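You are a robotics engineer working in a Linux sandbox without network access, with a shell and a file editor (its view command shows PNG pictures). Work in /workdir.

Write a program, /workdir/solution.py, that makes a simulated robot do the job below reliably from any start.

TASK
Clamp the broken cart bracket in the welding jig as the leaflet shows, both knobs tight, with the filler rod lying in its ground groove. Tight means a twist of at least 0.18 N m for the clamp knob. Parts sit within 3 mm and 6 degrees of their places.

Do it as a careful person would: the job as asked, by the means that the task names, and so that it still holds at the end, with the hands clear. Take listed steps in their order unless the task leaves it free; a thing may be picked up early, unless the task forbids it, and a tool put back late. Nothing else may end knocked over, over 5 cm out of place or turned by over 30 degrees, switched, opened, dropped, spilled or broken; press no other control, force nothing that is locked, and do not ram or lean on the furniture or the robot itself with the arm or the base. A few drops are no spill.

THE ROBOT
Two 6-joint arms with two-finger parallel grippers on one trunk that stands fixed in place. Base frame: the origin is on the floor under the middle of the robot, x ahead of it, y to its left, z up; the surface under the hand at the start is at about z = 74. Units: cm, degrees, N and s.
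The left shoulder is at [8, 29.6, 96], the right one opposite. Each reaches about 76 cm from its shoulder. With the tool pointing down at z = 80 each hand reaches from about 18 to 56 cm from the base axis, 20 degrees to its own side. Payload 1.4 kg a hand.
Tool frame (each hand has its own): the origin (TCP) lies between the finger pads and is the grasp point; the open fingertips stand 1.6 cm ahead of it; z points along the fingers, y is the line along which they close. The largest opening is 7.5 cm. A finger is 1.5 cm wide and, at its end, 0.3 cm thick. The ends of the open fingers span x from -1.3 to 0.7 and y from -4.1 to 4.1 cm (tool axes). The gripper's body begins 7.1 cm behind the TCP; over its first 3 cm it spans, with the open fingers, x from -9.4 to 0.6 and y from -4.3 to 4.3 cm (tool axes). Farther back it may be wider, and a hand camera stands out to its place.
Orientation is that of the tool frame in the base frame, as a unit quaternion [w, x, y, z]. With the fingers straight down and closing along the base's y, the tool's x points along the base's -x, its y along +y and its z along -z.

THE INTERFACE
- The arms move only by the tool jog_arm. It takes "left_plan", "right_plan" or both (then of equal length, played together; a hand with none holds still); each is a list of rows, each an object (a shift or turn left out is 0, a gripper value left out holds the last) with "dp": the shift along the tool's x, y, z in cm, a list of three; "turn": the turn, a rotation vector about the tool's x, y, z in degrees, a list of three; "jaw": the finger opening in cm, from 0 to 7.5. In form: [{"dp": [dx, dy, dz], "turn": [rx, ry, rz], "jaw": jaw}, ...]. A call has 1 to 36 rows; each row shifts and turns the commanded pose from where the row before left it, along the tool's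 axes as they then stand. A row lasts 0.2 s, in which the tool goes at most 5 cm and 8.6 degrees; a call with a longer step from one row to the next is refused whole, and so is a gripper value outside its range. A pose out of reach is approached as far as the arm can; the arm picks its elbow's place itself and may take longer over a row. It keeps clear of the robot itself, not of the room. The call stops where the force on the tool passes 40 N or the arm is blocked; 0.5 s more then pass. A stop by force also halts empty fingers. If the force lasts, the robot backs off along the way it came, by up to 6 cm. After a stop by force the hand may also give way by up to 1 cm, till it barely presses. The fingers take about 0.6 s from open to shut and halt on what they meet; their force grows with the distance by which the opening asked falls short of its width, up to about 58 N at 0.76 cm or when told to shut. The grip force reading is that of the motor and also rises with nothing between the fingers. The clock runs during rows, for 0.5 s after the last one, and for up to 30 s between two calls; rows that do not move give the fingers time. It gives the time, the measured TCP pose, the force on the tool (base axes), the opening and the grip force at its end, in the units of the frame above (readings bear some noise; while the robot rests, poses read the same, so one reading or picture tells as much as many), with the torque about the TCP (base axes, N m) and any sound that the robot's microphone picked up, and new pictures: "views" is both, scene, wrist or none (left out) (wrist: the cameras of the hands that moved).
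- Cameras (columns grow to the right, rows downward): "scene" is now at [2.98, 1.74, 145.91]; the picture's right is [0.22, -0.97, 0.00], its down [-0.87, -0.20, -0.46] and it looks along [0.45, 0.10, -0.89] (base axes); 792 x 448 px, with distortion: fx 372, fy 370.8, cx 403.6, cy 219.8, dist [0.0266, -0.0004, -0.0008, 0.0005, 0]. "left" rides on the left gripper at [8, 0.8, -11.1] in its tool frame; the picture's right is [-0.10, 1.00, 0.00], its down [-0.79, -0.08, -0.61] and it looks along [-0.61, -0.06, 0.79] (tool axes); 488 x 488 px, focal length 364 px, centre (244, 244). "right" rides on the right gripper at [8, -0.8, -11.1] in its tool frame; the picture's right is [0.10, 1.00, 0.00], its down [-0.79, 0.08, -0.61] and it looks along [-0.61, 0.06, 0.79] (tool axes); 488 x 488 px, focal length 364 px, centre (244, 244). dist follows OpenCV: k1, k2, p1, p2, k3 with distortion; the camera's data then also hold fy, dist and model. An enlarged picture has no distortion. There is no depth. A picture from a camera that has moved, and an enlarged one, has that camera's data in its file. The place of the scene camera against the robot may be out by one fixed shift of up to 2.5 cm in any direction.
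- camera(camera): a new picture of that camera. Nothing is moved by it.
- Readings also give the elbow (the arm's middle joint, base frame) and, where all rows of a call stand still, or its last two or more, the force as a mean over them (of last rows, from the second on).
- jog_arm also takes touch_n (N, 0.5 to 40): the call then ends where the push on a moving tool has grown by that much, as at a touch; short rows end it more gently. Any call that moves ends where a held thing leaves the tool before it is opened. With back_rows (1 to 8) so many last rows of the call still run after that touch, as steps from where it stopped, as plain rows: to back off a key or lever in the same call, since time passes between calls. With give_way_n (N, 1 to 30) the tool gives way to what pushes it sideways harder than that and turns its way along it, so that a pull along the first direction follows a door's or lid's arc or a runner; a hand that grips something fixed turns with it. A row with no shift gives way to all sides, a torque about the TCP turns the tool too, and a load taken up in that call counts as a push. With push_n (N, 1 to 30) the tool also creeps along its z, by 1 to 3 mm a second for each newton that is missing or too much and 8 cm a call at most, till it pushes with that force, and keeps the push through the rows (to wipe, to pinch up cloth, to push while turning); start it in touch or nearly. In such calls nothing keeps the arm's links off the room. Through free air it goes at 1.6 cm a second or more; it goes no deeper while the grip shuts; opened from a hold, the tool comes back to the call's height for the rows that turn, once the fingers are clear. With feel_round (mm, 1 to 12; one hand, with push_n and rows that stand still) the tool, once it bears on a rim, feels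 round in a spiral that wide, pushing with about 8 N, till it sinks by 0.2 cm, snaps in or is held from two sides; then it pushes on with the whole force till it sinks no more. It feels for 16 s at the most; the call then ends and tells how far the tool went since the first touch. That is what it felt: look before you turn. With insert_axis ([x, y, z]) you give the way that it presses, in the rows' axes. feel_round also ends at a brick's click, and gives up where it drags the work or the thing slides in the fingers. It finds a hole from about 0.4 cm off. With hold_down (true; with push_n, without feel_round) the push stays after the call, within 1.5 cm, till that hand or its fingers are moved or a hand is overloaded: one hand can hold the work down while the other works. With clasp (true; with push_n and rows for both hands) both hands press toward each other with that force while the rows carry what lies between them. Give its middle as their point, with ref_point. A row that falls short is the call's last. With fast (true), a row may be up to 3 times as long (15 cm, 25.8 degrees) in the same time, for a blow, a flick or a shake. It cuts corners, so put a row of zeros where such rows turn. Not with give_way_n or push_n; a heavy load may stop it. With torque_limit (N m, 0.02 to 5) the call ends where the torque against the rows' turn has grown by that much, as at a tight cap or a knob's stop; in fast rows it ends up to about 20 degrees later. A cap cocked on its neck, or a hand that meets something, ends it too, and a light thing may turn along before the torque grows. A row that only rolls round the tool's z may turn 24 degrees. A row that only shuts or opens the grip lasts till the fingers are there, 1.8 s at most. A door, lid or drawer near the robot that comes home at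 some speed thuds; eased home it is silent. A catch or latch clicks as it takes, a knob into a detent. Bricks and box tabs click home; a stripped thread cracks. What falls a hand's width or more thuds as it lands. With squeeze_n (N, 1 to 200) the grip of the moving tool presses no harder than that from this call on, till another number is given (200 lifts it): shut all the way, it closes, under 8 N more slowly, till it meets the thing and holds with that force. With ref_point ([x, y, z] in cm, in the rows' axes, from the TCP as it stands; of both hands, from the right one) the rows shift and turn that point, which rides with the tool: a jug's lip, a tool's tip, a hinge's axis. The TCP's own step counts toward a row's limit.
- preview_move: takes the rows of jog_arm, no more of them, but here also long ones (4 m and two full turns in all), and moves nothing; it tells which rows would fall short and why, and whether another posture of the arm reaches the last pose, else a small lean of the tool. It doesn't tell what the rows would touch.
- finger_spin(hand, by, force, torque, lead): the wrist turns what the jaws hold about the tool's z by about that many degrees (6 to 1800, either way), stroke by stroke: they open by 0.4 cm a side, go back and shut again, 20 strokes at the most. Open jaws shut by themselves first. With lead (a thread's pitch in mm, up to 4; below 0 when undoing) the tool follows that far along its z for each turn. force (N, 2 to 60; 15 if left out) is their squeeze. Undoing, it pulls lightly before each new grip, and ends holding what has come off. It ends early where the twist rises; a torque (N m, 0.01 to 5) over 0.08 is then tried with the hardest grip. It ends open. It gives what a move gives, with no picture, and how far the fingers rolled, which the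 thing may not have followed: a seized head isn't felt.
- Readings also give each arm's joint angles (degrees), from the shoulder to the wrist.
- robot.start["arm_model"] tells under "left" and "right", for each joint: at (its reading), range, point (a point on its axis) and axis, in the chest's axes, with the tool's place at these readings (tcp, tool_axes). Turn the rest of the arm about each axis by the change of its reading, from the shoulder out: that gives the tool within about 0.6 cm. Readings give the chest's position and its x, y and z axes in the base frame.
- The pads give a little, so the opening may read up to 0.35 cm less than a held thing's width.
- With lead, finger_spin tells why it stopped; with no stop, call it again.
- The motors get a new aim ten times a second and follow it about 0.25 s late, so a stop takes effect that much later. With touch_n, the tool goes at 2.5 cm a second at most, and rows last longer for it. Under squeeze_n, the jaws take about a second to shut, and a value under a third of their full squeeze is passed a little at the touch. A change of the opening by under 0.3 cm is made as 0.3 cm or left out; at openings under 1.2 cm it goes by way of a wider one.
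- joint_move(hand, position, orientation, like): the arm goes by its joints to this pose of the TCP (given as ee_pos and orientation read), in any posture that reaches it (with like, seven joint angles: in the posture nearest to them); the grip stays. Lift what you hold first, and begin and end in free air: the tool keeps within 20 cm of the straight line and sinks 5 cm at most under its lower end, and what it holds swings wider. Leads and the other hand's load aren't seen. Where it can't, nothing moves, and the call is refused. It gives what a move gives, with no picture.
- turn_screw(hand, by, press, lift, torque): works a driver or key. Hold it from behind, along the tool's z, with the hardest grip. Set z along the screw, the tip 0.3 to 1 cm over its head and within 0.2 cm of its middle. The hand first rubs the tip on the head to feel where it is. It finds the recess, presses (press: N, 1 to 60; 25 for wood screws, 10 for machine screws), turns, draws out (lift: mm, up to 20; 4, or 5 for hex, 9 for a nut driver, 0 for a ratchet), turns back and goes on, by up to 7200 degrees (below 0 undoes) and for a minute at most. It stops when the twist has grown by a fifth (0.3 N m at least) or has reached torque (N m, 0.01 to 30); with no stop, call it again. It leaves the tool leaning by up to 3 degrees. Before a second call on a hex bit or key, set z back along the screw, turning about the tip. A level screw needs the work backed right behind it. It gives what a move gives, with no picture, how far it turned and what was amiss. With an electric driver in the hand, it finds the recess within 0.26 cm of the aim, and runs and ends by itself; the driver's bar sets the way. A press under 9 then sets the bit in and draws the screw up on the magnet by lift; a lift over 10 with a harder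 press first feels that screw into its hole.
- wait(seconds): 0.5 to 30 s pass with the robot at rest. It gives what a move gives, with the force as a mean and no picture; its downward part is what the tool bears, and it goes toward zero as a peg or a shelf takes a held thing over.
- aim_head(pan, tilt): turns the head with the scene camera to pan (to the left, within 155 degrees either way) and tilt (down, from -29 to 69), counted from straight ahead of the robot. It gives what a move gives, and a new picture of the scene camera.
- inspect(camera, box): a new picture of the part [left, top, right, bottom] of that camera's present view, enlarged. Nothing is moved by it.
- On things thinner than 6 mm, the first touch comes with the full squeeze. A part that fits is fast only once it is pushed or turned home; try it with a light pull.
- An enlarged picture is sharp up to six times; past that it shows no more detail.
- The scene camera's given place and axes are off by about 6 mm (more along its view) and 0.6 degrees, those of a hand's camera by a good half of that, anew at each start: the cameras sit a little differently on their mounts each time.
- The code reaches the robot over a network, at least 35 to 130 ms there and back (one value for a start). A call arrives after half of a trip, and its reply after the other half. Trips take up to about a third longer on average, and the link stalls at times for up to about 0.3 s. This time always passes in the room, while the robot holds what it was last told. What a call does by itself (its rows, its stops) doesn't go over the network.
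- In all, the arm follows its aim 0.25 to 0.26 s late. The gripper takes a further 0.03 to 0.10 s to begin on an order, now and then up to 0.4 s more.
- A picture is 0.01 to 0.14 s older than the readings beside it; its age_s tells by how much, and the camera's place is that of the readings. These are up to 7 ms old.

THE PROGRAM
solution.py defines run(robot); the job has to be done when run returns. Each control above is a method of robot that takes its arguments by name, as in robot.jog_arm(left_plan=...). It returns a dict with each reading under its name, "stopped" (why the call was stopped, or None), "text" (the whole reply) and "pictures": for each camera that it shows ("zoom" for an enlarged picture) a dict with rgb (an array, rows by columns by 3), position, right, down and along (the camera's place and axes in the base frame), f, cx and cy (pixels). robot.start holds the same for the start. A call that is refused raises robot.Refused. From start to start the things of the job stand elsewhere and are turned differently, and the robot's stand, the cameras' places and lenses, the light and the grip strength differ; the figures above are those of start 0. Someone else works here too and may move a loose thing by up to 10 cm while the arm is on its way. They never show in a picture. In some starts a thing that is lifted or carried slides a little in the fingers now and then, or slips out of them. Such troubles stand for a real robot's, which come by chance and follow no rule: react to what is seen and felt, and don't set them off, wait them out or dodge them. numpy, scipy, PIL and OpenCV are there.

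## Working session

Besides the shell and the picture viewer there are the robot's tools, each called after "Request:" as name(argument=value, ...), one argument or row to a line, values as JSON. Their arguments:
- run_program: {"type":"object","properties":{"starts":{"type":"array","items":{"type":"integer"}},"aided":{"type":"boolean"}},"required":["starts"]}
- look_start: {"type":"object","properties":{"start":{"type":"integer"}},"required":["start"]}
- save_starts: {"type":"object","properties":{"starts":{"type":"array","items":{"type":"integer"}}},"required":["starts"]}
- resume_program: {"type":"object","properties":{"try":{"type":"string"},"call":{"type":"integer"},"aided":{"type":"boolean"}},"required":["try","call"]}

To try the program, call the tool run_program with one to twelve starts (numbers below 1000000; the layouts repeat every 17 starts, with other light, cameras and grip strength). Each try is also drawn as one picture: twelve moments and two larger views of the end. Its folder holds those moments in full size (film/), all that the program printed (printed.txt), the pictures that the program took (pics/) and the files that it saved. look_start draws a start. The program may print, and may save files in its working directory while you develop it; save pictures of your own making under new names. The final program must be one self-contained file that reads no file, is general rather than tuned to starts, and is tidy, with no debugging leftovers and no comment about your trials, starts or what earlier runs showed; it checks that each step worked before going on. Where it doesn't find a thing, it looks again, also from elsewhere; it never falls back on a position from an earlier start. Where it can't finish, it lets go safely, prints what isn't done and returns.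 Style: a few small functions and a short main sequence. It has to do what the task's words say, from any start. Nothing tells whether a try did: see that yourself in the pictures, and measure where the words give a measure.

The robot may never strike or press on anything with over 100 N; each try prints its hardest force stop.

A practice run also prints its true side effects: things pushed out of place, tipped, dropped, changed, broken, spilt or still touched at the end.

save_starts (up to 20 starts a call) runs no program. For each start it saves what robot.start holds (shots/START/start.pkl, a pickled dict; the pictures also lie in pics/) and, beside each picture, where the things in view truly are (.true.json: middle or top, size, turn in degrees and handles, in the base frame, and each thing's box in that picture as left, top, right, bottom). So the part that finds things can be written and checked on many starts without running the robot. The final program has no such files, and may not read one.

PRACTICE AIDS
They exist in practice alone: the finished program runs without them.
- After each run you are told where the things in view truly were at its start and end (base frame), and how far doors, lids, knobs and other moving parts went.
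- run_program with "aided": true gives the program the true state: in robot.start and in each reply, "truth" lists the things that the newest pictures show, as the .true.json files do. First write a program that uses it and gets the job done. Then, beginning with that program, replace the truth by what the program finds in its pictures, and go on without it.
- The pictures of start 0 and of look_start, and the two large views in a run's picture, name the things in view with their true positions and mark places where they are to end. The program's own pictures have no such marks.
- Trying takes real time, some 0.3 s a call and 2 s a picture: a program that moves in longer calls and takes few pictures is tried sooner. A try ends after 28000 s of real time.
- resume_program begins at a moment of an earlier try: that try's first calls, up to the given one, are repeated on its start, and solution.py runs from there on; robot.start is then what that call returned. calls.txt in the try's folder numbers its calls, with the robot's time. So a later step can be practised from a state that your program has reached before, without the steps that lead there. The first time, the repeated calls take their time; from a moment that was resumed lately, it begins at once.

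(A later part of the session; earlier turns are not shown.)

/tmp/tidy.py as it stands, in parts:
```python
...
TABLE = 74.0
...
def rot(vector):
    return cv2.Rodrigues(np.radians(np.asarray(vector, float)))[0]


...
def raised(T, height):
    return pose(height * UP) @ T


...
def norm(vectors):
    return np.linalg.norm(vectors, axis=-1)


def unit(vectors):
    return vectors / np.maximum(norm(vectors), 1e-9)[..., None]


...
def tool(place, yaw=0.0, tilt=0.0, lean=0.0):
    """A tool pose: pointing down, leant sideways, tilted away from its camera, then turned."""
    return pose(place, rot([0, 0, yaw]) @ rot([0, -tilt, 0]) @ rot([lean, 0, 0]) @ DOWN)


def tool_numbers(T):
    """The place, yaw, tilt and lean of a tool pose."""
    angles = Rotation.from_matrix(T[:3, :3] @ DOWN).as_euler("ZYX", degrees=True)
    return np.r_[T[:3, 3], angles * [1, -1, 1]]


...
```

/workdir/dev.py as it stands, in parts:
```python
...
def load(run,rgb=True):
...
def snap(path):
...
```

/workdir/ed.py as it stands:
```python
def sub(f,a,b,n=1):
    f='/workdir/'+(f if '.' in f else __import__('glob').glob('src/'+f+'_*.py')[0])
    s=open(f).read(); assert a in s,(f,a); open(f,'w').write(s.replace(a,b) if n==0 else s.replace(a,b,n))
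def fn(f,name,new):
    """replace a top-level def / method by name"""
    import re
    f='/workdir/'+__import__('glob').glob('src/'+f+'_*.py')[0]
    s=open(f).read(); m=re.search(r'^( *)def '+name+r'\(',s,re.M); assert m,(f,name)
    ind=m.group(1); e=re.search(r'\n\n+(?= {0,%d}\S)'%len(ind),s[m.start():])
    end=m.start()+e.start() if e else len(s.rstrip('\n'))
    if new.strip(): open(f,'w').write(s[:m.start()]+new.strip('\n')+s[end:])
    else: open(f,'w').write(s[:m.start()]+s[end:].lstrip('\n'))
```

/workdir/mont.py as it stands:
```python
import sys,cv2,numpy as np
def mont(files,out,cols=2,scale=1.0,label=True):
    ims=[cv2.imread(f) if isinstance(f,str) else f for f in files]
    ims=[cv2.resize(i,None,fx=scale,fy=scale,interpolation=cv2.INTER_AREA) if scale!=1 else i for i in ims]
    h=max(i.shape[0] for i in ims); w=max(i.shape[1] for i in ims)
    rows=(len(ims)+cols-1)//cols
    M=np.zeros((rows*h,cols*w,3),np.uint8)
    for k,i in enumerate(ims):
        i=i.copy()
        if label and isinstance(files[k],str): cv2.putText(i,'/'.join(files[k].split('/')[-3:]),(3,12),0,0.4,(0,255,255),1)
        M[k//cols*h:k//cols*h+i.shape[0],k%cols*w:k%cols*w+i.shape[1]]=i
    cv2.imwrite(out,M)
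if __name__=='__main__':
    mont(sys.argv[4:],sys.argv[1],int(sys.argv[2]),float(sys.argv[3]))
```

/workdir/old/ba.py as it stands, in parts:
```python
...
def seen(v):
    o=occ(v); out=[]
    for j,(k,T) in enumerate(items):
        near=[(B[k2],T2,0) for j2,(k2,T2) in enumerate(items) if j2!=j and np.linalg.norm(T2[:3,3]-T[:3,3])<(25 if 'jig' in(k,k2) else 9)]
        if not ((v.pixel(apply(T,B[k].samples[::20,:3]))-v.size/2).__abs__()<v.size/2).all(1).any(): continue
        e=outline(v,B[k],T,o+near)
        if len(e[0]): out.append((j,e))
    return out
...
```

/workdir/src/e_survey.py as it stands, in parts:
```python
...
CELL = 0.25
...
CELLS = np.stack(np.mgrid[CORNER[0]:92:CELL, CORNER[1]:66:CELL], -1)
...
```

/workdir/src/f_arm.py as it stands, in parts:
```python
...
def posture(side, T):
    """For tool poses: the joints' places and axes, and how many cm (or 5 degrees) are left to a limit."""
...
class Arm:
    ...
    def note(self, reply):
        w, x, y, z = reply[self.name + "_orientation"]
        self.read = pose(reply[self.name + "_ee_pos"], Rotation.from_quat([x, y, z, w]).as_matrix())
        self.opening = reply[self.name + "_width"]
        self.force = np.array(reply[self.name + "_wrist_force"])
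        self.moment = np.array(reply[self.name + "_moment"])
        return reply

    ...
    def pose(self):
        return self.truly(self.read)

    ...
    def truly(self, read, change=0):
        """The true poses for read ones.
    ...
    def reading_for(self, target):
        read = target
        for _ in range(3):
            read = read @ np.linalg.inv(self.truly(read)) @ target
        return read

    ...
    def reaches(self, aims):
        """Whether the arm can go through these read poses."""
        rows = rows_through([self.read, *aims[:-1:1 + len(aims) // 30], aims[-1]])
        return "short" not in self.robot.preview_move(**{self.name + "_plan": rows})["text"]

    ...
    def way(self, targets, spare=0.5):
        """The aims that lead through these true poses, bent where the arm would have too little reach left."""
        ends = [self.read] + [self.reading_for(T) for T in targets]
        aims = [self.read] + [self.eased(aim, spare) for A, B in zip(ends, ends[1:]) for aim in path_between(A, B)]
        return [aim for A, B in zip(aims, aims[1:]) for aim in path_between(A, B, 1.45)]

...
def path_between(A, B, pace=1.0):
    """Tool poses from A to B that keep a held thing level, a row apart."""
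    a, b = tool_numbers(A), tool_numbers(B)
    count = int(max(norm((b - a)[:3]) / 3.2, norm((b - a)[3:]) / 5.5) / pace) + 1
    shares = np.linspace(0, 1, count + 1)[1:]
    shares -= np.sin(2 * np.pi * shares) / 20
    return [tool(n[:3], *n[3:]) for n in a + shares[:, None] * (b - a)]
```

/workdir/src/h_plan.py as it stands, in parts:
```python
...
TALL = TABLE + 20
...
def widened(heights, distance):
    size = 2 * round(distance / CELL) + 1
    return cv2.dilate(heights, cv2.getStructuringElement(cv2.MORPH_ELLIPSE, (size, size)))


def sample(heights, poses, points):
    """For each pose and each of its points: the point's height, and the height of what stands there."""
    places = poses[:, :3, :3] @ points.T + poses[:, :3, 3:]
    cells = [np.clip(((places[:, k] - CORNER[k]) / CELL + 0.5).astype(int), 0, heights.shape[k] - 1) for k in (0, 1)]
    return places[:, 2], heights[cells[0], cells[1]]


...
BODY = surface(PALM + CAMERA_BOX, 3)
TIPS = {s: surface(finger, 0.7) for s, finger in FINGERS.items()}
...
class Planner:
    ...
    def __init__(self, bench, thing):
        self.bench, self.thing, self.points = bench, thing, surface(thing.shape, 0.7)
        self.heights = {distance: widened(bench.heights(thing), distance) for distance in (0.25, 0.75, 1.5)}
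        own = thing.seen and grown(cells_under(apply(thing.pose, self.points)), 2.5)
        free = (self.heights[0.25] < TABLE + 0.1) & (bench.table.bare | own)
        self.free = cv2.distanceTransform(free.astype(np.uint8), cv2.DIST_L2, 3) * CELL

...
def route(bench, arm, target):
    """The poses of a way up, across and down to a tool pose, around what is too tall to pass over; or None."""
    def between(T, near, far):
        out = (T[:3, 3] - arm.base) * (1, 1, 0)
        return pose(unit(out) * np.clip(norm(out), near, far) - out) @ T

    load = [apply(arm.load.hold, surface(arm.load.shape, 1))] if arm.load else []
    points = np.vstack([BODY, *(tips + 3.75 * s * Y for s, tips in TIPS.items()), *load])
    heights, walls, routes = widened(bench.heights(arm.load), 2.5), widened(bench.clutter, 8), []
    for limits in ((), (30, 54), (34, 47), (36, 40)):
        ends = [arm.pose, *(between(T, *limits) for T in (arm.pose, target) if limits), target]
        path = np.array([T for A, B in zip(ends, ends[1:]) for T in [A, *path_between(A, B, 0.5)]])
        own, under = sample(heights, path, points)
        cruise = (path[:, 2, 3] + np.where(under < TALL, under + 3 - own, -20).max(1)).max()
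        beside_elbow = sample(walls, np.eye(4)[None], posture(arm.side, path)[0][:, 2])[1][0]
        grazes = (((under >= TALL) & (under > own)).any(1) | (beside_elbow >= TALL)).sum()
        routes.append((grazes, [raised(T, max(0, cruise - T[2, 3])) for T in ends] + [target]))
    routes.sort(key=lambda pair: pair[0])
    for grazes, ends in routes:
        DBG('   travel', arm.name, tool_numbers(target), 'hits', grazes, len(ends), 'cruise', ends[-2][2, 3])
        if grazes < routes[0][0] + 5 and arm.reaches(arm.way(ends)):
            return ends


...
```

View /workdir/runs/042_start268/film.png

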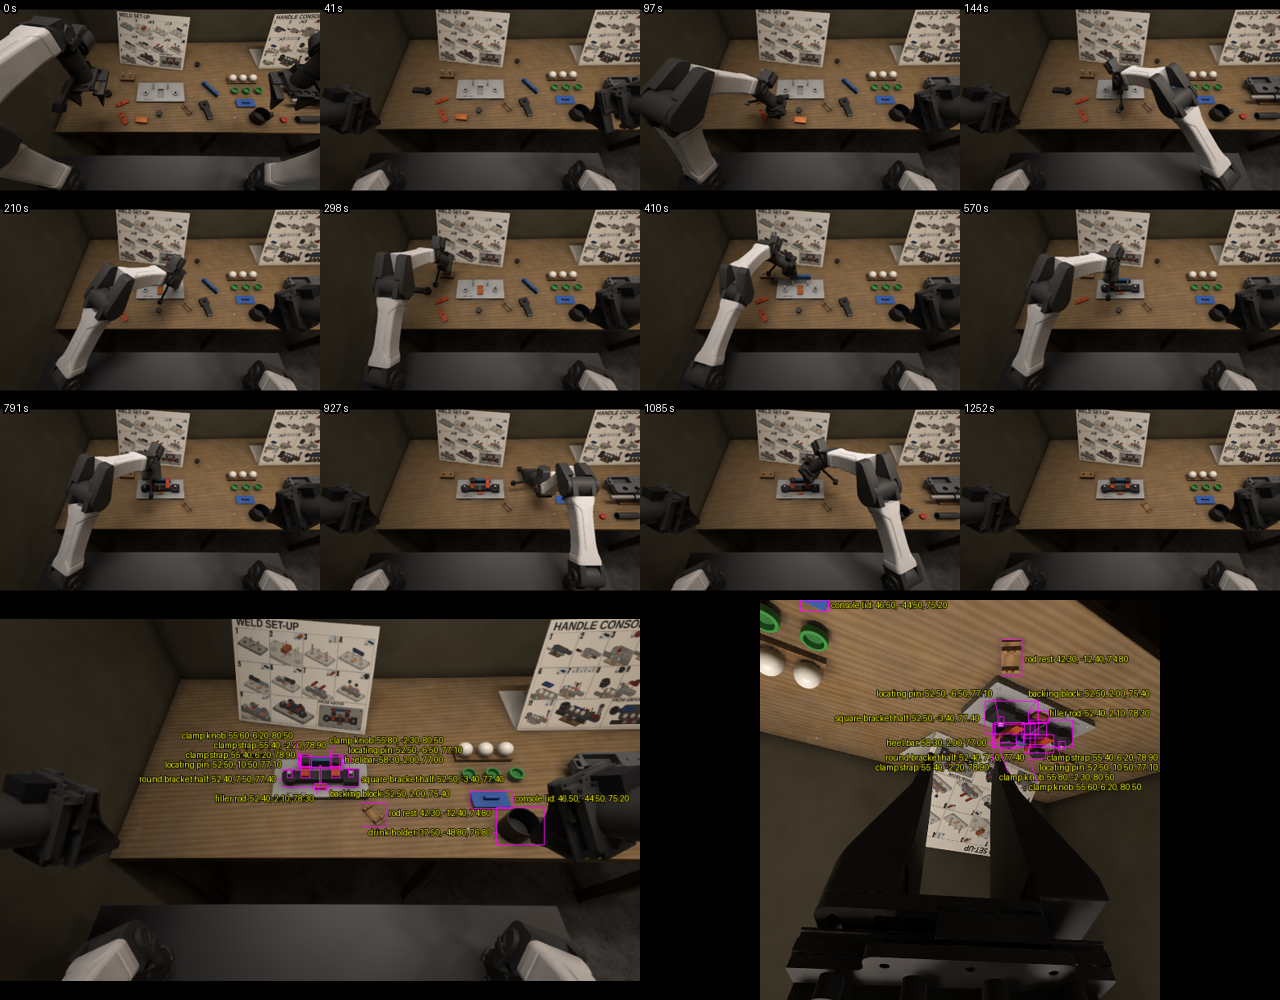

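```bash
cd /workdir && sed -n '/STEP round left/,/STEP round right/p' runs/042_start261/dbg.txt | cut -c1-260; echo; sed -n '/STEP block left/,/STEP block right/p' runs/042_start260/dbg.txt | grep -v travel | cut -c1-200
```

```text
[226 493s] STEP round left 4.07 [52.2  37.08 76.06 26.57 35.   -0.  ] [ 28.7  -11.    76.06 -60.    35.     0.  ] twist 0.00 [ 0.   -5.75  2.06] 4.74
[226 493s]    travel left [52.2  37.08 80.66 26.57 35.   -0.  ] hits 11 3 cruise 85.88
[229 499s]    locate round 0.63 [-0.03  0.81  0.37 -0.71 -0.07 -0.07] d045
[231 501s]    locate round 0.69 [-0.24  0.18 -0.2  -0.1   0.13  0.05] d046
[233 503s]    gripped 2.94 2.94 2.94 [ 0.16  0.01 -0.16  0.06  0.08 -0.06] [-0.7 -1.4  0.7]
[234 505s]    travel left [ 28.74 -11.08  78.05 -60.    35.01   0.  ] hits 2 3 cruise 84.93
[237 512s]    put down 0.50 [-0.07  2.59 -0.02  0.25  0.01  0.07] d047
[239 515s]       sink 0.51 [-0.4  -0.18  0.03  0.08 -0.16 -0.23] [-1.2 -0.1  2.7] [0.15 0.04 0.01]
[240 516s]       sink 0.51 [-0.88 -0.49  0.02  0.13 -0.29 -0.04] [-1.2  1.7  6.4] [0.27 0.1  0.02]
[241 517s]       sink -0.54 [ 0.2   0.05 -0.02 -0.02  0.04  0.12] [ 0.5 -0.2  0. ] [ 0.05 -0.02  0.03]
[243 519s]    travel left [ 22.  32. 107. -25.  36.   0.] hits 5 3 cruise 107.00
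[245 521s]    stop jog_arm stopped in row 13 (left hand): the arm was blocked; the commanded pose is now the measured one
[245 521s]    short ['stopped in row 13 (left hand): the arm was blocked; the commanded pose is now the measured one'] [ 1.29 -0.02 14.32 -2.76 18.26  8.42]
[245 521s] TROUBLE the left arm did not get to where it should
[247 524s]    travel left [ 22.  32. 107. -25.  36.   0.] hits 5 3 cruise 107.00
[249 525s]    stop jog_arm stopped in row 4 (left hand): the arm was blocked (forearm on something outside); the commanded pose is now the measured one
[249 525s]    short ['stopped in row 4 (left hand): the arm was blocked (forearm on something outside); the commanded pose is now the measured one'] [ 1.09 -0.44 13.49 -2.53 16.98  4.35]
[249 525s] TROUBLE in clearing the left arm did not get to where it should
[251 528s]    travel left [ 22.  32. 107. -25.  36.   0.] hits 3 3 cruise 107.00
[260 537s] STEP round right 0.16 [ 31.47 -15.32  76.14 -59.61  20.    -0.  ] [44.34 -0.14 78.47 89.22 20.    0.  ] twist 0.00 [-0.   -0.52  2.13] 6.29

[50 195s] STEP block left 0.06 [ 25.5   28.38  76.83 -92.68  15.    -0.  ] [42.17  7.97 77.52  0.25 15.   -0.  ] twist 0.00 [ 0.43 -0.    2.83] 5.00
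[53 200s]    locate block 0.65 [-1.18 -0.03  0.39  0.07 -0.37 -0.03] d017
[55 202s]    locate block 0.54 [-0.39 -0.48 -0.05 -0.01 -0.04  0.08] d018
[58 205s]    gripped 3.17 3.20 3.20 [ 0.13  0.26 -0.04 -0.01  0.01 -0.07] [-0.1  0.4  0.3]
[63 221s]    measure 0.73 slid [ 1.48  1.57  0.06  0.27 -0.01 -0.49] hand [ 0.12  0.2  -0.01  0.11 -0.12 -0.03] d019 d020
[63 221s]       miss [ 9.99 -6.99  0.42  0.6   0.27 -2.13] 0.67
[65 224s]       miss [ 0.7  -0.74  0.07 -0.01  0.16 -0.04] 0.16
[67 227s]       miss [ 0.24 -0.63  0.11  0.12 -0.01  0.12] 0.12
[69 229s]       miss [-0.11 -0.15  0.17  0.05 -0.02  0.12] 0.05
[70 231s]       corner [-0.08 -0.01  0.24  0.08 -0.03  0.14] [-0.5  0.7 -3.4]
[71 233s]       corner [-0.2  -0.12  0.21  0.08 -0.06  0.09] [ 0.1  0.  -2.8]
[72 234s]       corner [ 1.16 -1.06  0.01  0.3   0.4  -0.01] [ 3.3  0.1 -2.9]
[73 241s]       corner [ 1.22 -1.37  0.23  0.24  0.38  0.39] [-0.3  0.9  6.5]
[74 242s]       at [ 1.33 -1.69  0.13 -0.04  0.01 -0.26]
[75 244s]       sink 0.40 [ 0.02  0.   -0.11 -0.08 -0.02 -0.1 ] [-3.7  3.1 12.9] [-0.28  0.05  0.  ]
[76 246s]       sink 0.40 [ 0.03  0.12 -0.22  0.01 -0.01 -0.07] [-3.6  3.6 19.2] [-0.29  0.06 -0.01]
[77 247s]       sink -0.43 [-0.11 -0.11 -0.02  0.03 -0.01  0.09] [-0.8  1.8 14.3] [-0.27  0.09 -0.09]
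[78 248s]       down [ 1.31 -1.64 -0.07 -0.03  0.    0.69]
[82 255s]    measure 0.74 slid [ 0.   -0.15  0.1   0.03 -0.01  0.  ] hand [ 0.15  0.29 -0.1   0.08 -0.24  0.01] d021 d022
[82 255s]       miss [ 9.56 -5.6  -0.01  0.43  0.79 -0.94] 0.90
[84 260s]       miss [ 0.88 -0.92  0.29  0.14  0.01  0.  ] 0.15
[86 262s]       miss [ 0.13 -0.23 -0.05 -0.02  0.    0.04] 0.02
[87 263s]       corner [-0.13  0.23  0.05  0.05 -0.02  0.09] [-0.4 -1.  -3. ]
[88 265s]       corner [ 0.23  0.12 -0.01 -0.05 -0.05  0.04] [ 0.8 -1.2 -3.5]
[89 267s]       corner [ 1.44 -0.84  0.    0.33  0.34  0.03] [ 0.5  2.1 -2.9]
[90 276s]       corner [ 1.65 -1.29 -0.01  0.22  0.29  0.45] [0.  0.9 7.6]
[91 278s]       at [ 1.8  -1.46 -0.   -0.06 -0.01 -0.26]
[92 280s]       sink 0.40 [-0.12  0.11 -0.01 -0.03  0.04 -0.16] [-2.2  2.3 14.4] [-0.29  0.05  0.01]
[93 282s]       sink 0.40 [ 0.13  0.   -0.09 -0.04 -0.01 -0.05] [-3.3  2.  20.2] [-0.36  0.1  -0.08]
[94 284s]       sink -0.39 [-0.11  0.   -0.02  0.04 -0.01  0.1 ] [-1.5  2.3 12.9] [-0.22  0.07 -0.07]
[95 286s]       down [ 1.63 -1.5  -0.08 -0.06 -0.01  0.69]
[99 293s]    measure 0.75 slid [-0.22  0.06  0.08  0.    0.01 -0.01] hand [ 0.08  0.15 -0.1   0.08 -0.24  0.  ] d023 d024
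[99 293s]       miss [ 9.43 -5.73 -0.26  0.31  0.87 -0.93] 0.93
[101 299s]       miss [ 0.78 -0.98  0.05  0.17 -0.03  0.17] 0.17
[103 301s]       miss [ 0.03 -0.31  0.14  0.02 -0.05  0.02] 0.06
[104 303s]       corner [-0.33  0.26  0.27 -0.04 -0.05 -0.03] [-0.6  0.4 -2.2]
[105 305s]       corner [-0.01 -0.05 -0.18 -0.02  0.01 -0.02] [-0.2 -0.7 -2.8]
[106 307s]       corner [ 1.09 -0.75 -0.28  0.33  0.36  0.11] [ 1.1  2.3 -4.1]
[107 314s]       corner [ 1.26 -1.23 -0.08  0.24  0.34  0.44] [-0.4  1.   5.4]
[108 316s]       at [ 1.59 -1.33  0.05 -0.07 -0.02 -0.26]
[109 318s]       sink 0.40 [ 0.13  0.14 -0.09 -0.02 -0.03 -0.12] [-3.2  3.2 11. ] [-0.17  0.06 -0.01]
[110 320s]       sink 0.40 [-0.1   0.12 -0.13 -0.06 -0.   -0.05] [-4.   4.1 17. ] [-0.28  0.04 -0.04]
[111 322s]       sink -0.43 [ 0.1  -0.12  0.13  0.04 -0.    0.05] [-2.9  1.8 13.4] [-0.24  0.07 -0.04]
[112 323s]       down [ 1.53 -1.35 -0.07 -0.06 -0.01  0.69]
[112 323s] TROUBLE the block does not go in
[116 336s]    put down 0.68 [-0.57  0.1  -0.13 -0.01  0.01  0.05] d025
[118 339s]       sink 0.48 [ 0.04 -0.13  0.17  0.07 -0.08 -0.45] [0.3 0.5 0.7] [-0.12  0.01 -0.02]
[119 342s]       sink 0.48 [-0.03  0.15 -0.12  0.02  0.04 -0.09] [-1.7  3.4  8.5] [-0.21  0.05 -0.02]
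[120 344s]       sink -0.22 [ 0.    0.    0.   -0.   -0.    0.06] [-0.9  2.1  3.2] [-0.13  0.01  0.  ]
[132 368s] STEP block right 0.19 [ 31.31  -0.72  76.82 120.45  25.     0.  ] [42.    7.96 77.51  0.25 25.    0.  ] twist 0.00 [-0.6   0.    2.82] 5.00
```

```bash
cd /workdir && cat > t49.py <<'EOF'
from dev import *
L=load('042_start261',False)
for n in range(234,253):
    name,k,r=L[n]
    if name=='jog_arm':
        a=r['left_ee_pos']; w,x,y,z=r['left_orientation']
        T=pose(a,Rotation.from_quat([x,y,z,w]).as_matrix())
        print(n,len(k.get('left_plan',[])),tool_numbers(T),'elbow',np.array(r['left_elbow']),np.array(r['left_joint angles']),np.array(r['left_wrist_force']),r['stopped'])
    else: print(n,name,r.get('text','')[:200] if name=='preview_move' else '')
print(L[245][2]['text'])
a=L[242][2]; w,x,y,z=a['left_orientation']; T=pose(a['left_ee_pos'],Rotation.from_quat([x,y,z,w]).as_matrix())
for i,row in enumerate(L[245][1]['left_plan']):
    T=T@pose(row['dp'],rot(row['turn'])); p,ax,s=posture(1,T); print(i+1,tool_numbers(T),'elbow',p[2],'wrist',p[3],s)
print(L[0][2]['text'][:1500])
EOF
python3 t49.py
```

```text
234 5 [49.79 37.21 79.   25.57 35.47  0.07] elbow [ 21.89  31.88 118.41] [ -6.9  31.9   0.  114.7  -0.7 100.7  15.4] [ 0.  -0.3 -1.2] None
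235 preview_move every row is in reach
236 28 [ 26.87 -11.95  78.27 -60.52  37.29  -0.54] elbow [ 13.69  14.28 117.4 ] [ 63.9  35.9   0.  111.4  -4.5  91.5   2.7] [-0.6  0.8 -0.3] None
237 camera 
238 3 [ 26.94 -11.87  77.07 -60.29  40.    -1.16] elbow [ 14.01  14.   117.08] [ 63.5  37.    0.  114.9 -11.9  90.9   2.5] [-1.1  1.3 -1. ] None
239 3 [ 27.02 -12.03  76.85 -60.22  40.44  -1.21] elbow [ 14.11  13.83 116.91] [ 63.5  37.6   0.  114.9 -12.9  90.9   2.5] [-1.2 -0.1  2.7] None
240 3 [ 27.15 -12.32  76.83 -60.18  41.45  -1.23] elbow [ 14.11  13.7  116.78] [ 63.5  37.9   0.  115.1 -14.4  90.9   2.5] [-1.2  1.7  6.4] None
241 3 [ 27.13 -12.28  76.95 -60.25  41.24  -1.15] elbow [ 14.1   13.79 116.89] [ 63.6  37.7   0.  114.9 -13.8  90.9   2.5] [ 0.5 -0.2  0. ] None
242 1 [ 27.05 -12.15  76.9  -60.2   41.06  -1.3 ] elbow [ 14.1   13.79 116.89] [ 63.5  37.6   0.  115.1 -13.8  90.8   2.5] [-0.3  0.   0.1] None
243 6 [ 27.02 -11.99  80.65 -60.18  40.49  -1.34] elbow [ 13.1   15.91 118.5 ] [ 63.5  31.5   0.  113.8  -5.9  90.8   2.5] [ 0.  -0.8 -1.2] None
244 preview_move every row is in reach
245 30 [ 23.2   13.64  98.45 -41.13  38.26   1.44] elbow [ -2.91  39.2  117.9 ] [ 45.9 -34.1   0.  132.9  43.1  94.4   3.8] [0.1 0.7 0.2] stopped in row 13 (left hand): the arm was blocked; the commanded pose is now the measured one
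246 1 [ 23.13  13.58  98.44 -41.2   38.18   1.31] elbow [ -2.8   39.21 117.9 ] [ 46.1 -34.    0.  132.8  43.1  94.4   3.9] [ 0.  -0.2 -0.6] None
247 6 [ 23.13  13.65 102.37 -41.19  38.5    1.16] elbow [ -2.6   38.9  118.19] [ 46.  -32.9   0.  123.4  51.2  94.2   3.7] [-0.1  0.5 -0.6] None
248 preview_move every row is in reach
249 19 [ 22.97  14.92 102.52 -40.24  37.79   1.35] elbow [ -3.4   38.9  117.79] [ 43.5 -34.4   0.  123.4  53.2  93.3   2.6] [-0.2  0.4 -0.5] stopped in row 4 (left hand): the arm was blocked (forearm on something outside); the commanded pose is now the measured one
250 1 [ 23.01  14.93 102.57 -40.18  37.94   1.37] elbow [ -3.4   38.9  117.79] [ 43.4 -34.4   0.  123.3  53.3  93.3   2.6] [ 0.   0.6 -0.6] None
251 6 [ 23.04  14.91 106.59 -40.24  38.1    1.2 ] elbow [ -2.61  38.21 118.5 ] [ 43.5 -31.6   0.  112.7  61.   93.3   2.5] [0.1 0.8 0.6] None
252 preview_move every row is in reach
clock: 336.8
left_ee_pos: [23.2, 13.64, 98.45]
left_orientation: [0.311, 0.328, 0.886, -0.104]
left_wrist_force: [0.1, 0.7, 0.2]
left_moment: [0.0, -0.05, -0.02]
left_width: 4.42
left_grasp_force: 0.0
left_joint angles: [45.9, -34.1, 0.0, 132.9, 43.1, 94.4, 3.8]
left_elbow: [-2.91, 39.2, 117.9]
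right_ee_pos: [21.27, -31.53, 106.62]
right_orientation: [0.314, -0.218, 0.921, 0.079]
right_wrist_force: [0.8, -0.3, -0.2]
right_moment: [0.03, 0.0, 0.0]
right_width: 3.02
right_grasp_force: 0.1
right_joint angles: [-26.6, -38.7, 0.0, 112.5, 81.6, 60.2, -46.6]
right_elbow: [-7.0, -23.49, 116.59]
left joints allow a turn about the tool's z of: [130.0, -120.0]
the left forearm leant on something, up to 19 N
chest position: [-0.01, -0.0, 96.01]
chest axes: [[1.0, 0.0, 0.0], [0.0, 1.0, 0.0], [0.0, 0.0, 1.0]]
head pan, tilt: [0.0, 57.9]
stops so far: 1
stopped in row 13 (left hand): the arm was blocked; the commanded pose is now the measured one
1 [ 27.05 -12.09  79.74 -60.21  41.07  -1.29] elbow [ 13.29  15.37 118.16] wrist [ 21.43  -0.95 100.75] 15.898714256765533
2 [ 27.05 -12.03  82.59 -60.21  41.07  -1.29] elbow [ 12.56  16.86 119.15] wrist [ 21.43  -0.89 103.59] 17.011135206673455
3 [ 26.76 -10.12  83.46 -58.78  40.95  -1.13] elbow [ 11.87  18.52 120.05] wrist [ 20.91   0.84 104.49] 17.04676779533554
4 [ 26.45  -8.09  84.39 -57.26  40.81  -0.96] elbow [ 11.07  20.36 120.86] wrist [ 20.36   2.68 105.46] 17.137890059207454
5 [ 26.1   -5.81  85.43 -55.57  40.66  -0.77] elbow [ 10.08  22.5  121.58] wrist [ 19.75   4.72 106.54] 16.987033366358077
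6 [ 25.71  -3.23  86.61 -53.64  40.48  -0.55] elbow [  8.82  25.04 122.14] wrist [ 19.06   7.03 107.76] 16.834836886060152
7 [ 25.26  -0.32  87.95 -51.47  40.28  -0.31] elbow [  7.21  27.99 122.4 ] wrist [ 18.27   9.61 109.14] 16.69274893955268
8 [ 24.77   2.91  89.42 -49.06  40.06  -0.03] elbow [  5.18  31.27 122.17] wrist [ 17.39  12.43 110.67] 15.73483161190768
9 [ 24.24   6.37  91.01 -46.48  39.83   0.26] elbow [  2.71  34.59 121.27] wrist [ 16.44  15.43 112.31] 14.421566192962578
10 [ 23.69   9.97  92.65 -43.8   39.58   0.56] elbow [ -0.12  37.5  119.67] wrist [ 15.41  18.47 114.  ] 12.817530336286875
11 [ 23.14  13.56  94.29 -41.13  39.33   0.87] elbow [ -3.18  39.45 117.6 ] wrist [ 14.34  21.41 115.68] 11.063298634816311
12 [ 22.61  17.02  95.88 -38.55  39.09   1.16] elbow [ -6.27  39.97 115.49] wrist [ 13.25  24.1  117.3 ] 9.34482342213904
13 [ 22.12  20.25  97.35 -36.14  38.87   1.44] elbow [ -9.14  38.83 113.77] wrist [ 12.21  26.38 118.82] 7.807625466363501
14 [ 21.67  23.16  98.69 -33.97  38.66   1.69] elbow [-11.4   36.07 112.72] wrist [ 11.33  28.14 120.24] 6.496153390677709
15 [ 21.28  25.75  99.87 -32.05  38.48   1.91] elbow [-12.56  32.16 112.41] wrist [ 10.78  29.44 121.58] 5.3606669309792165
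16 [ 20.93  28.02 100.91 -30.36  38.32   2.1 ] elbow [-12.31  27.99 112.73] wrist [ 10.65  30.51 122.85] 4.324386921835531
17 [ 20.62  30.05 101.84 -28.84  38.18   2.28] elbow [-10.89  24.41 113.47] wrist [ 10.85  31.61 124.05] 3.3453494024643335
18 [ 20.33  31.96 102.71 -27.42  38.04   2.44] elbow [ -8.73  21.79 114.47] wrist [ 11.21  32.9  125.19] 2.415584335924913
19 [ 20.33  31.96 102.71 -27.42  38.04   2.44] elbow [ -8.73  21.79 114.47] wrist [ 11.21  32.9  125.19] 2.415584335924913
20 [ 20.33  31.96 102.71 -27.42  38.04   2.44] elbow [ -8.73  21.79 114.47] wrist [ 11.21  32.9  125.19] 2.415584335924913
21 [ 20.33  31.96 102.71 -27.42  38.04   2.44] elbow [ -8.73  21.79 114.47] wrist [ 11.21  32.9  125.19] 2.415584335924913
22 [ 20.33  31.96 102.71 -27.42  38.04   2.44] elbow [ -8.73  21.79 114.47] wrist [ 11.21  32.9  125.19] 2.415584335924913
23 [ 20.33  31.96 102.71 -27.42  38.04   2.44] elbow [ -8.73  21.79 114.47] wrist [ 11.21  32.9  125.19] 2.415584335924913
24 [ 20.33  31.96 102.71 -27.42  38.04   2.44] elbow [ -8.73  21.79 114.47] wrist [ 11.21  32.9  125.19] 2.415584335924913
25 [ 20.33  31.96 102.71 -27.42  38.04   2.44] elbow [ -8.73  21.79 114.47] wrist [ 11.21  32.9  125.19] 2.415584335924913
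26 [ 20.33  31.96 102.71 -27.42  38.04   2.44] elbow [ -8.73  21.79 114.47] wrist [ 11.21  32.9  125.19] 2.415584335924913
27 [ 20.33  31.96 102.71 -27.42  38.04   2.44] elbow [ -8.73  21.79 114.47] wrist [ 11.21  32.9  125.19] 2.415584335924913
28 [ 20.33  31.96 102.71 -27.42  38.04   2.44] elbow [ -8.73  21.79 114.47] wrist [ 11.21  32.9  125.19] 2.415584335924913
29 [ 20.33  31.96 102.71 -27.42  38.04   2.44] elbow [ -8.73  21.79 114.47] wrist [ 11.21  32.9  125.19] 2.415584335924913
30 [ 20.33  31.96 102.71 -27.42  38.04   2.44] elbow [ -8.73  21.79 114.47] wrist [ 11.21  32.9  125.19] 2.415584335924913
clock: 0.0
left_ee_pos: [29.13, 16.45, 98.1]
left_orientation: [0.002, 0.001, 1.0, -0.001]
left_wrist_force: [0.3, -0.7, 0.2]
left_moment: [-0.02, -0.01, 0.03]
left_width: 7.5
left_grasp_force: 0.0
left_joint angles: [26.2, 7.3, 0.0, 96.6, 75.9, 90.0, 26.1]
left_elbow: [10.8, 27.58, 122.18]
right_ee_pos: [27.75, -43.63, 97.96]
right_orientation: [-0.001, 0.001, 1.0, -0.005]
right_wrist_force: [-1.0, -0.3, -0.4]
right_moment: [0.0, 0.03, -0.02]
right_width: 7.5
right_grasp_force: 0.1
right_joint angles: [-27.2, 4.7, 0.0, 99.8, 75.3, 90.6, -27.0]
right_elbow: [9.68, -31.9, 122.3]
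chest position: [-0.01, -0.0, 96.01]
chest axes: [[1.0, -0.0004, 0.0], [0.0004, 1.0, 0.0], [0.0, 0.0, 1.0]]
head pan, tilt: [4.8, 55.8]
```

View /workdir/runs/042_start261/film.png

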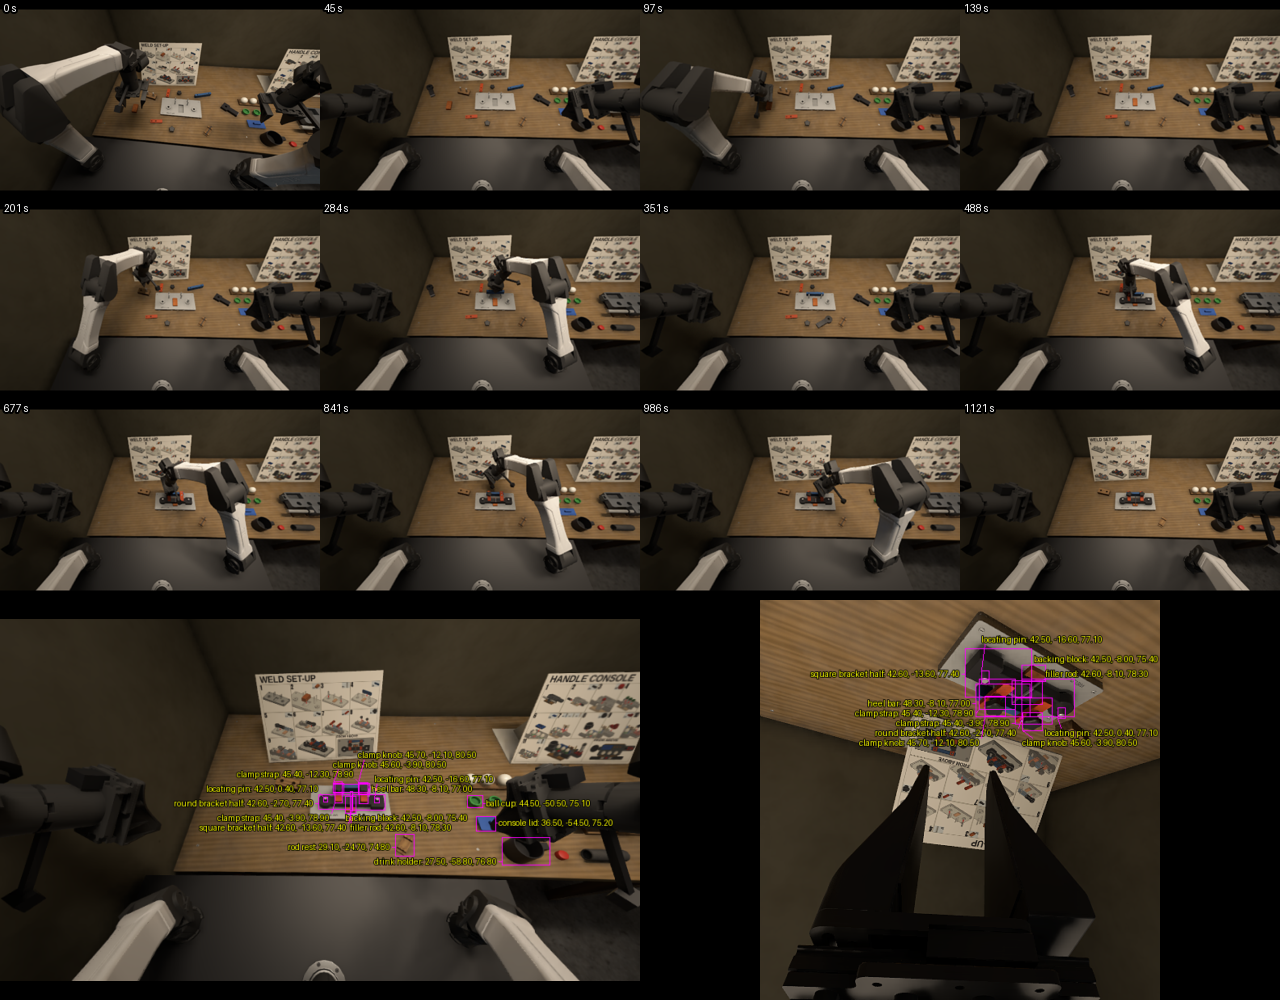

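```bash
cd /workdir && grep -l "leant\|blocked" runs/0[234]*/dbg.txt; cat > t50.py <<'EOF'
import pickle,glob,re
for f in sorted(glob.glob('runs/0[234]*/log.pkl')):
    try: L=pickle.load(open(f,'rb'))
    except Exception as e: continue
    out=[]
    for n,(name,k,r) in enumerate(L):
        for l in r.get('text','').split('\n'):
            if 'leant' in l or 'blocked' in l or 'brush' in l or 'struck' in l: out.append((n,l[:110]))
    if out: print(f[5:-8],out)
EOF
python3 t50.py
cat > t51.py <<'EOF'
from dev import *
f=[f for f in sorted(glob.glob('runs/042_start261/snap_*plan*')) if int(f.split('_')[2])<230][-1]
b=snap(f)[0]; arm=b.arms[0]
L=load('042_start261',False); arm.note(L[243][2])
tall=b.clutter>=TALL
for x in (0,10,20,30,40,50,60): 
    row=tall[int(x/CELL)]; ys=CELLS[0,:,1][row]; print(x, ys[ys>20].min() if (ys>20).any() else None, ys[ys<-20].max() if (ys<-20).any() else None)
def between(T, near, far):
    out = (T[:3, 3] - arm.base) * (1, 1, 0)
    return pose(unit(out) * np.clip(norm(out), near, far) - out) @ T
target=arm.home
points = np.vstack([BODY, *(tips + 3.75 * s * Y for s, tips in TIPS.items())])
heights, walls = widened(b.heights(), 2.5), widened(b.clutter, 8)
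for limits in ((), (30, 54), (34, 47), (36, 40)):
    ends = [arm.pose, *(between(T, *limits) for T in (arm.pose, target) if limits), target]
    path = np.array([T for A, B in zip(ends, ends[1:]) for T in [A, *path_between(A, B, 0.5)]])
    own, under = sample(heights, path, points)
    el=posture(arm.side, path)[0][:, 2]
    beside_elbow = sample(walls, np.eye(4)[None], el)[1][0]
    print(limits,((under >= TALL) & (under > own)).any(1).sum(),(beside_elbow >= TALL).sum(),'elbow max y',el[:,1].max(),'hand max y',(path[:,1,:3]@points.T+path[:,1,3:]).max())
EOF
python3 t51.py
```

```text
runs/028_start20/dbg.txt
runs/028_start3/dbg.txt
runs/030_start5/dbg.txt
runs/033_start114/dbg.txt
runs/042_start261/dbg.txt
028_start20 [(669, 'the left forearm leant on something, up to 49 N'), (669, 'stopped in row 8 (left hand): the arm was blocked (forearm on something outside); the commanded pose is now th'), (670, 'the left forearm leant on something, up to 11 N'), (671, 'the left forearm leant on something, up to 7 N')]
028_start3 [(637, 'the left forearm leant on something, up to 36 N'), (637, 'stopped in row 8 (left hand): the arm was blocked; the commanded pose is now the measured one')]
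030_start5 [(145, 'the left forearm leant on something, up to 19 N'), (145, 'stopped in row 16 (left hand): the arm was blocked (forearm on something outside); the commanded pose is now t'), (146, 'the left forearm leant on something, up to 6 N'), (147, 'the left forearm leant on something, up to 15 N'), (149, 'the left forearm leant on something, up to 5 N'), (174, 'the left forearm leant on something, up to 44 N'), (174, 'stopped in row 17 (left hand): the arm was blocked (forearm on something outside); the commanded pose is now t'), (175, 'the left forearm leant on something, up to 15 N'), (176, 'the left forearm leant on something, up to 17 N'), (178, 'the left forearm leant on something, up to 12 N')]
033_start114 [(229, "stopped in row 17 (left hand): the arm was blocked (arm near the robot's body); the commanded pose is now the ")]
042_start261 [(245, 'the left forearm leant on something, up to 19 N'), (245, 'stopped in row 13 (left hand): the arm was blocked; the commanded pose is now the measured one'), (249, 'the left forearm leant on something, up to 18 N'), (249, 'stopped in row 4 (left hand): the arm was blocked (forearm on something outside); the commanded pose is now th')]
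0 44.5 -53.5
10 44.5 -53.5
20 44.5 -53.5
30 44.5 -54.25
40 44.25 -54.25
50 44.25 -60.0
60 44.25 None
() 0 5 elbow max y 37.57069966906616 hand max y 40.95412698755949
(30, 54) 7 0 elbow max y 32.110844798549095 hand max y 42.67516902523575
(34, 47) 9 0 elbow max y 31.06972424745958 hand max y 43.17130796359259
(36, 40) 11 0 elbow max y 31.470384304875175 hand max y 43.41937743277101
```

```bash
cd /workdir && cat > t52.py <<'EOF'
from dev import *
import sys
for d in sorted(glob.glob(f'runs/{sys.argv[1]}*')):
    fs=sorted(glob.glob(d+'/snap_*plan*'))
    if not fs: continue
    b=snap(fs[0])[0]; L=load(d[5:],False)
    gaps=cv2.distanceTransform((b.clutter<TALL).astype(np.uint8),cv2.DIST_L2,3)*CELL
    s=d[5:]
    for arm in b.arms:
        nm=arm.name; rows=[]; last=L[0][2]
        for n,(name,k,r) in enumerate(L):
            if name=='jog_arm' and nm+'_plan' in k:
                w,x,y,z=last[nm+'_orientation']; T=pose(last[nm+'_ee_pos'],Rotation.from_quat([x,y,z,w]).as_matrix()); P=[]
                for row in k[nm+'_plan']:
                    T=T@pose(row['dp'],rot(row['turn'])); P.append(T)
                P=np.array(P); el=posture(arm.side,P)[0][:,2]
                g=sample(gaps,np.eye(4)[None],el)[1][0]; h=sample(gaps,arm.truly(P),BODY)[1].min(1)
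                rows.append((n,g.min(),h.min(),(el[:,1]*arm.side).max()))
            if nm+'_ee_pos' in r: last=r
        rows=np.array(rows); i,j=rows[:,1].argmin(),rows[:,2].argmin(); c=rows[rows[:,0]<45]
        s+=f' | {nm} elbow {rows[i,1]:.1f}@{rows[i,0]:.0f} y{rows[:,3].max():.1f} hand {rows[j,2]:.1f}@{rows[j,0]:.0f} calib {c[:,1].min():.1f} {c[:,2].min():.1f} y{c[:,3].max():.1f}'
    print(s)
EOF
python3 t52.py 042; python3 t52.py 037; grep -B3 -A2 blocked runs/030_start5/dbg.txt | cut -c1-200 | head -20
```

```text
042_start256 | left elbow 18.9@360 y35.2 hand 0.7@356 calib 27.0 11.5 y31.4 | right elbow 14.8@533 y33.5 hand 0.0@4 calib 20.1 0.0 y33.5
042_start258 | left elbow 10.3@27 y34.8 hand 2.1@349 calib 10.3 3.1 y34.7 | right elbow 14.7@581 y37.5 hand 4.5@581 calib 17.9 11.2 y33.9
042_start259 | left elbow 12.7@83 y35.2 hand 1.9@52 calib 12.9 7.2 y34.9 | right elbow 10.0@376 y39.0 hand 1.9@185 calib 12.7 7.6 y36.3
042_start260 | left elbow 20.4@486 y36.7 hand 2.1@482 calib 24.1 15.0 y33.6 | right elbow 10.0@671 y34.9 hand 0.5@4 calib 17.8 0.5 y34.9
042_start261 | left elbow 4.8@245 y39.5 hand 1.4@232 calib 7.6 3.3 y36.4 | right elbow 17.9@262 y34.7 hand 2.1@572 calib 19.8 5.7 y32.9
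042_start262 | left elbow 14.3@117 y32.9 hand 4.8@238 calib 14.6 6.7 y32.6 | right elbow 15.0@451 y34.7 hand 2.4@305 calib 15.8 8.6 y33.9
042_start263 | left elbow 17.7@396 y36.8 hand 1.4@392 calib 20.8 13.4 y33.5 | right elbow 14.3@577 y36.9 hand 1.2@173 calib 19.3 9.6 y34.1
042_start266 | left elbow 21.2@585 y36.7 hand 1.7@57 calib 24.4 14.6 y33.5 | right elbow 12.8@487 y36.0 hand 0.2@244 calib 18.1 3.5 y35.7
042_start267 | left elbow 13.4@403 y35.5 hand 6.1@386 calib 14.3 6.9 y34.6 | right elbow 10.7@341 y38.0 hand 7.9@44 calib 13.6 7.9 y35.1
042_start268 | left elbow 16.2@293 y36.8 hand 8.0@230 calib 20.3 12.2 y32.4 | right elbow 13.8@693 y35.6 hand 0.3@4 calib 17.0 0.3 y32.4
042_start269 | left elbow 8.8@83 y34.3 hand 2.1@52 calib 9.1 2.4 y34.1 | right elbow 16.7@358 y37.5 hand 2.5@531 calib 21.7 11.5 y32.3
042_start270 | left elbow 8.8@27 y34.9 hand 2.1@3 calib 8.8 2.1 y34.9 | right elbow 16.7@292 y36.2 hand 3.6@288 calib 19.6 12.2 y33.4
037_start187 | left elbow 17.4@219 y36.8 hand 3.1@259 calib 18.6 13.4 y35.5 | right elbow 11.9@305 y38.0 hand 1.6@489 calib 21.5 1.7 y36.1
037_start189 | left elbow 13.4@430 y35.4 hand 4.4@392 calib 14.3 7.9 y34.3 | right elbow 15.0@52 y37.0 hand 5.0@285 calib 17.9 11.0 y33.9
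037_start196 | left elbow 6.9@395 y36.9 hand 3.1@27 calib 8.1 3.1 y35.8 | right elbow 18.1@175 y34.9 hand 3.3@173 calib 19.6 11.5 y33.3
037_start197 | left elbow 11.7@556 y37.4 hand 1.7@395 calib 15.0 7.4 y33.9 | right elbow 13.6@52 y37.3 hand 2.9@701 calib 16.7 10.0 y33.9
037_start200 | left elbow 15.0@282 y37.5 hand 7.9@97 calib 20.3 11.7 y32.1 | right elbow 17.0@691 y34.2 hand 0.3@4 calib 19.1 0.3 y32.6
037_start217 | left elbow 15.0@280 y35.9 hand 7.9@216 calib 18.4 9.3 y32.5 | right elbow 15.2@654 y34.5 hand 0.3@4 calib 19.6 0.3 y32.0
037_start234 | left elbow 14.8@285 y38.3 hand 7.6@175 calib 20.1 11.2 y32.6 | right elbow 13.3@665 y34.3 hand 5.0@646 calib 17.4 11.0 y34.3
037_start251 | left elbow 15.8@309 y34.8 hand 8.0@238 calib 18.6 9.8 y31.9 | right elbow 16.5@653 y34.3 hand 0.3@4 calib 19.3 0.3 y32.1
[141 425s]    travel left [23.82 51.29 82.26  1.47 45.    0.  ] hits 18 3 cruise 82.26
[142 425s]    travel left [23.82 51.29 82.26  1.47 45.    0.  ] hits 31 5 cruise 82.26
[143 425s]    travel left [23.82 51.29 82.26  1.47 45.    0.  ] hits 36 5 cruise 84.32
[145 428s]    stop jog_arm stopped in row 16 (left hand): the arm was blocked (forearm on something outside); the commanded pose is now the measured one
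[145 428s]    short ['stopped in row 16 (left hand): the arm was blocked (forearm on something outside); the commanded pose is now the measured one'] [ 0.29 -1.52 -9.96 -5.42 -3.13 -2.33]
[145 428s] TROUBLE the left arm did not get to where it should
[147 430s]    travel left [ 22.  32. 107. -25.  36.   0.] hits 8 3 cruise 107.00
--
[170 463s]    travel left [23.83 50.91 82.26  0.82 45.   -0.  ] hits 15 3 cruise 82.26
[171 464s]    travel left [23.83 50.91 82.26  0.82 45.   -0.  ] hits 31 5 cruise 82.26
[172 464s]    travel left [23.83 50.91 82.26  0.82 45.   -0.  ] hits 37 5 cruise 84.31
[174 467s]    stop jog_arm stopped in row 17 (left hand): the arm was blocked (forearm on something outside); the commanded pose is now the measured one
[174 467s]    short ['stopped in row 17 (left hand): the arm was blocked (forearm on something outside); the commanded pose is now the measured one'] [-0.63 -0.9  -7.13 -5.82 -3.28 -2.5 ]
[174 467s] TROUBLE the left arm did not get to where it should
[176 470s]    travel left [ 22.  32. 107. -25.  36.   0.] hits 8 3 cruise 107.00
```

```bash
cd /workdir && cat > e1.py <<'EOF'
from ed import *
fn('e','grown','''def distances(mask):
    return cv2.distanceTransform((~mask).astype(np.uint8), cv2.DIST_L2, 3) * CELL


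def grown(mask, distance):
    return distances(mask) <= distance''')
sub('h','''        free = (self.heights[0.25] < TABLE + 0.1) & (bench.table.bare | own)
        self.free = cv2.distanceTransform(free.astype(np.uint8), cv2.DIST_L2, 3) * CELL''','''        self.free = distances((self.heights[0.25] > TABLE + 0.1) | ~(bench.table.bare | own))''')
sub('h','widened(bench.clutter, 8), []','distances(bench.clutter >= TALL), []')
sub('h','''        beside_elbow = sample(walls, np.eye(4)[None], posture(arm.side, path)[0][:, 2])[1][0]
        grazes = (((under >= TALL) & (under > own)).any(1) | (beside_elbow >= TALL)).sum()
        routes.append((grazes, [raised(T, max(0, cruise - T[2, 3])) for T in ends] + [target]))
    routes.sort(key=lambda pair: pair[0])
    for grazes, ends in routes:
        DBG('   travel', arm.name, tool_numbers(target), 'hits', grazes, len(ends), 'cruise', ends[-2][2, 3])
        if grazes < routes[0][0] + 5 and arm.reaches(arm.way(ends)):
''','''        elbows = posture(arm.side, arm.reading_for(path))[0][:, 2]
        gaps = np.minimum(sample(walls, path, points)[1].min(1), sample(walls, np.eye(4)[None], elbows)[1][0] - 6)
        risk = (np.maximum(3 - gaps, 0) ** 2).sum()
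        routes.append((risk, [raised(T, max(0, cruise - T[2, 3])) for T in ends] + [target]))
    routes.sort(key=lambda pair: pair[0])
    for risk, ends in routes:
        DBG('   travel', arm.name, tool_numbers(target), 'risk', risk, len(ends), 'cruise', ends[-2][2, 3])
        if risk < routes[0][0] + 8 and arm.reaches(arm.way(ends)):
''')
EOF
python3 e1.py; cat > t51.py <<'EOF'
from dev import *
import re,sys
# replay all travels of a run offline with the new route choice
for d in sorted(glob.glob(f'runs/{sys.argv[1]}*')):
    L=load(d[5:],False); fs=sorted(glob.glob(d+'/snap_*plan*')); out=[]; seen=set()
    for l in open(d+'/dbg.txt'):
        m=re.match(r'\[(\d+) .*travel (\w+) \[(.*?)\] \w+ (\S+) (\d)',l)
        if not m: continue
        n=int(m[1]); f=[f for f in fs if int(f.split('_')[2])<=n+1]
        if not f: continue
        b=snap(f[-1])[0]; arm=b.arms[m[2]=='right']
        k=n
        while arm.name+'_ee_pos' not in L[k][2]: k-=1
        if k in seen: continue
        seen.add(k)
        arm.note(L[k][2]); v=np.array(m[3].split(),float); got=[]
        def DBG(*a,**k): got.append(a)
        ends=route(b,arm,tool(v[:3],*v[3:]))
        P=np.array(arm.way(ends)); gaps=distances(b.clutter>=TALL)
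        e=sample(gaps,np.eye(4)[None],posture(arm.side,P)[0][:,2])[1].min(); h=sample(gaps,arm.truly(P),BODY)[1].min()
        if len(ends)!=int(m[5]) or e<8 or h<1.5: out.append(f'{n}{arm.name[0]}:{m[4]}/{m[5]}->{got[0][4]:.0f}/{len(ends)} e{e:.1f} h{h:.1f}')
    print(d[5:],' | '.join(out))
EOF
python3 t51.py 042; python3 t51.py 037_start196
```

```text
Traceback (most recent call last):
  File "/workdir/t51.py", line 21, in <module>
    if len(ends)!=int(m[5]) or e<8 or h<1.5: out.append(f'{n}{arm.name[0]}:{m[4]}/{m[5]}->{got[0][4]:.0f}/{len(ends)} e{e:.1f} h{h:.1f}')
                                                                                           ~~~^^^
IndexError: list index out of range
Traceback (most recent call last):
  File "/workdir/t51.py", line 21, in <module>
    if len(ends)!=int(m[5]) or e<8 or h<1.5: out.append(f'{n}{arm.name[0]}:{m[4]}/{m[5]}->{got[0][4]:.0f}/{len(ends)} e{e:.1f} h{h:.1f}')
                                                                                           ~~~^^^
IndexError: list index out of range
```

```bash
cd /workdir && sed -i 's/        def DBG(\*a,\*\*k): got.append(a)/        import dev; dev.DBG=lambda *a,**k: got.append(a)/' t51.py && python3 t51.py 042; python3 t51.py 037_start196
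```

```text
042_start256 354l:7/3->15/5 e20.0 h1.0 | 525r:5/3->11/3 e15.0 h1.0
042_start258 
042_start259 50l:1/3->2/5 e17.7 h1.9 | 58l:1/3->0/5 e25.1 h2.4 | 183r:1/3->1/5 e18.6 h1.9 | 192r:0/3->0/5 e22.7 h3.0
042_start260 269r:2/3->3/5 e17.5 h2.6 | 299l:1/3->1/5 e27.0 h2.6 | 363r:15/3->35/3 e15.5 h0.9 | 669r:14/3->57/3 e10.0 h0.5
042_start261 243l:5/3->8/5 e10.5 h1.7 | 247l:5/3->32/5 e5.5 h1.7 | 251l:3/3->22/5 e6.2 h1.7 | 402l:0/3->8/5 e11.5 h1.7
042_start262 
042_start263 171r:2/5->6/5 e14.4 h1.3 | 179r:2/5->4/5 e14.8 h1.4 | 390l:4/3->11/5 e18.1 h1.7
042_start266 58l:1/3->1/5 e35.6 h1.9 | 242r:8/3->26/3 e17.6 h0.2 | 485r:4/3->11/3 e12.8 h1.0
042_start267 
042_start268 
042_start269 
042_start270 
037_start196 171r:4/5->2/3 e18.4 h3.3 | 393l:3/3->10/5 e11.7 h1.6
```

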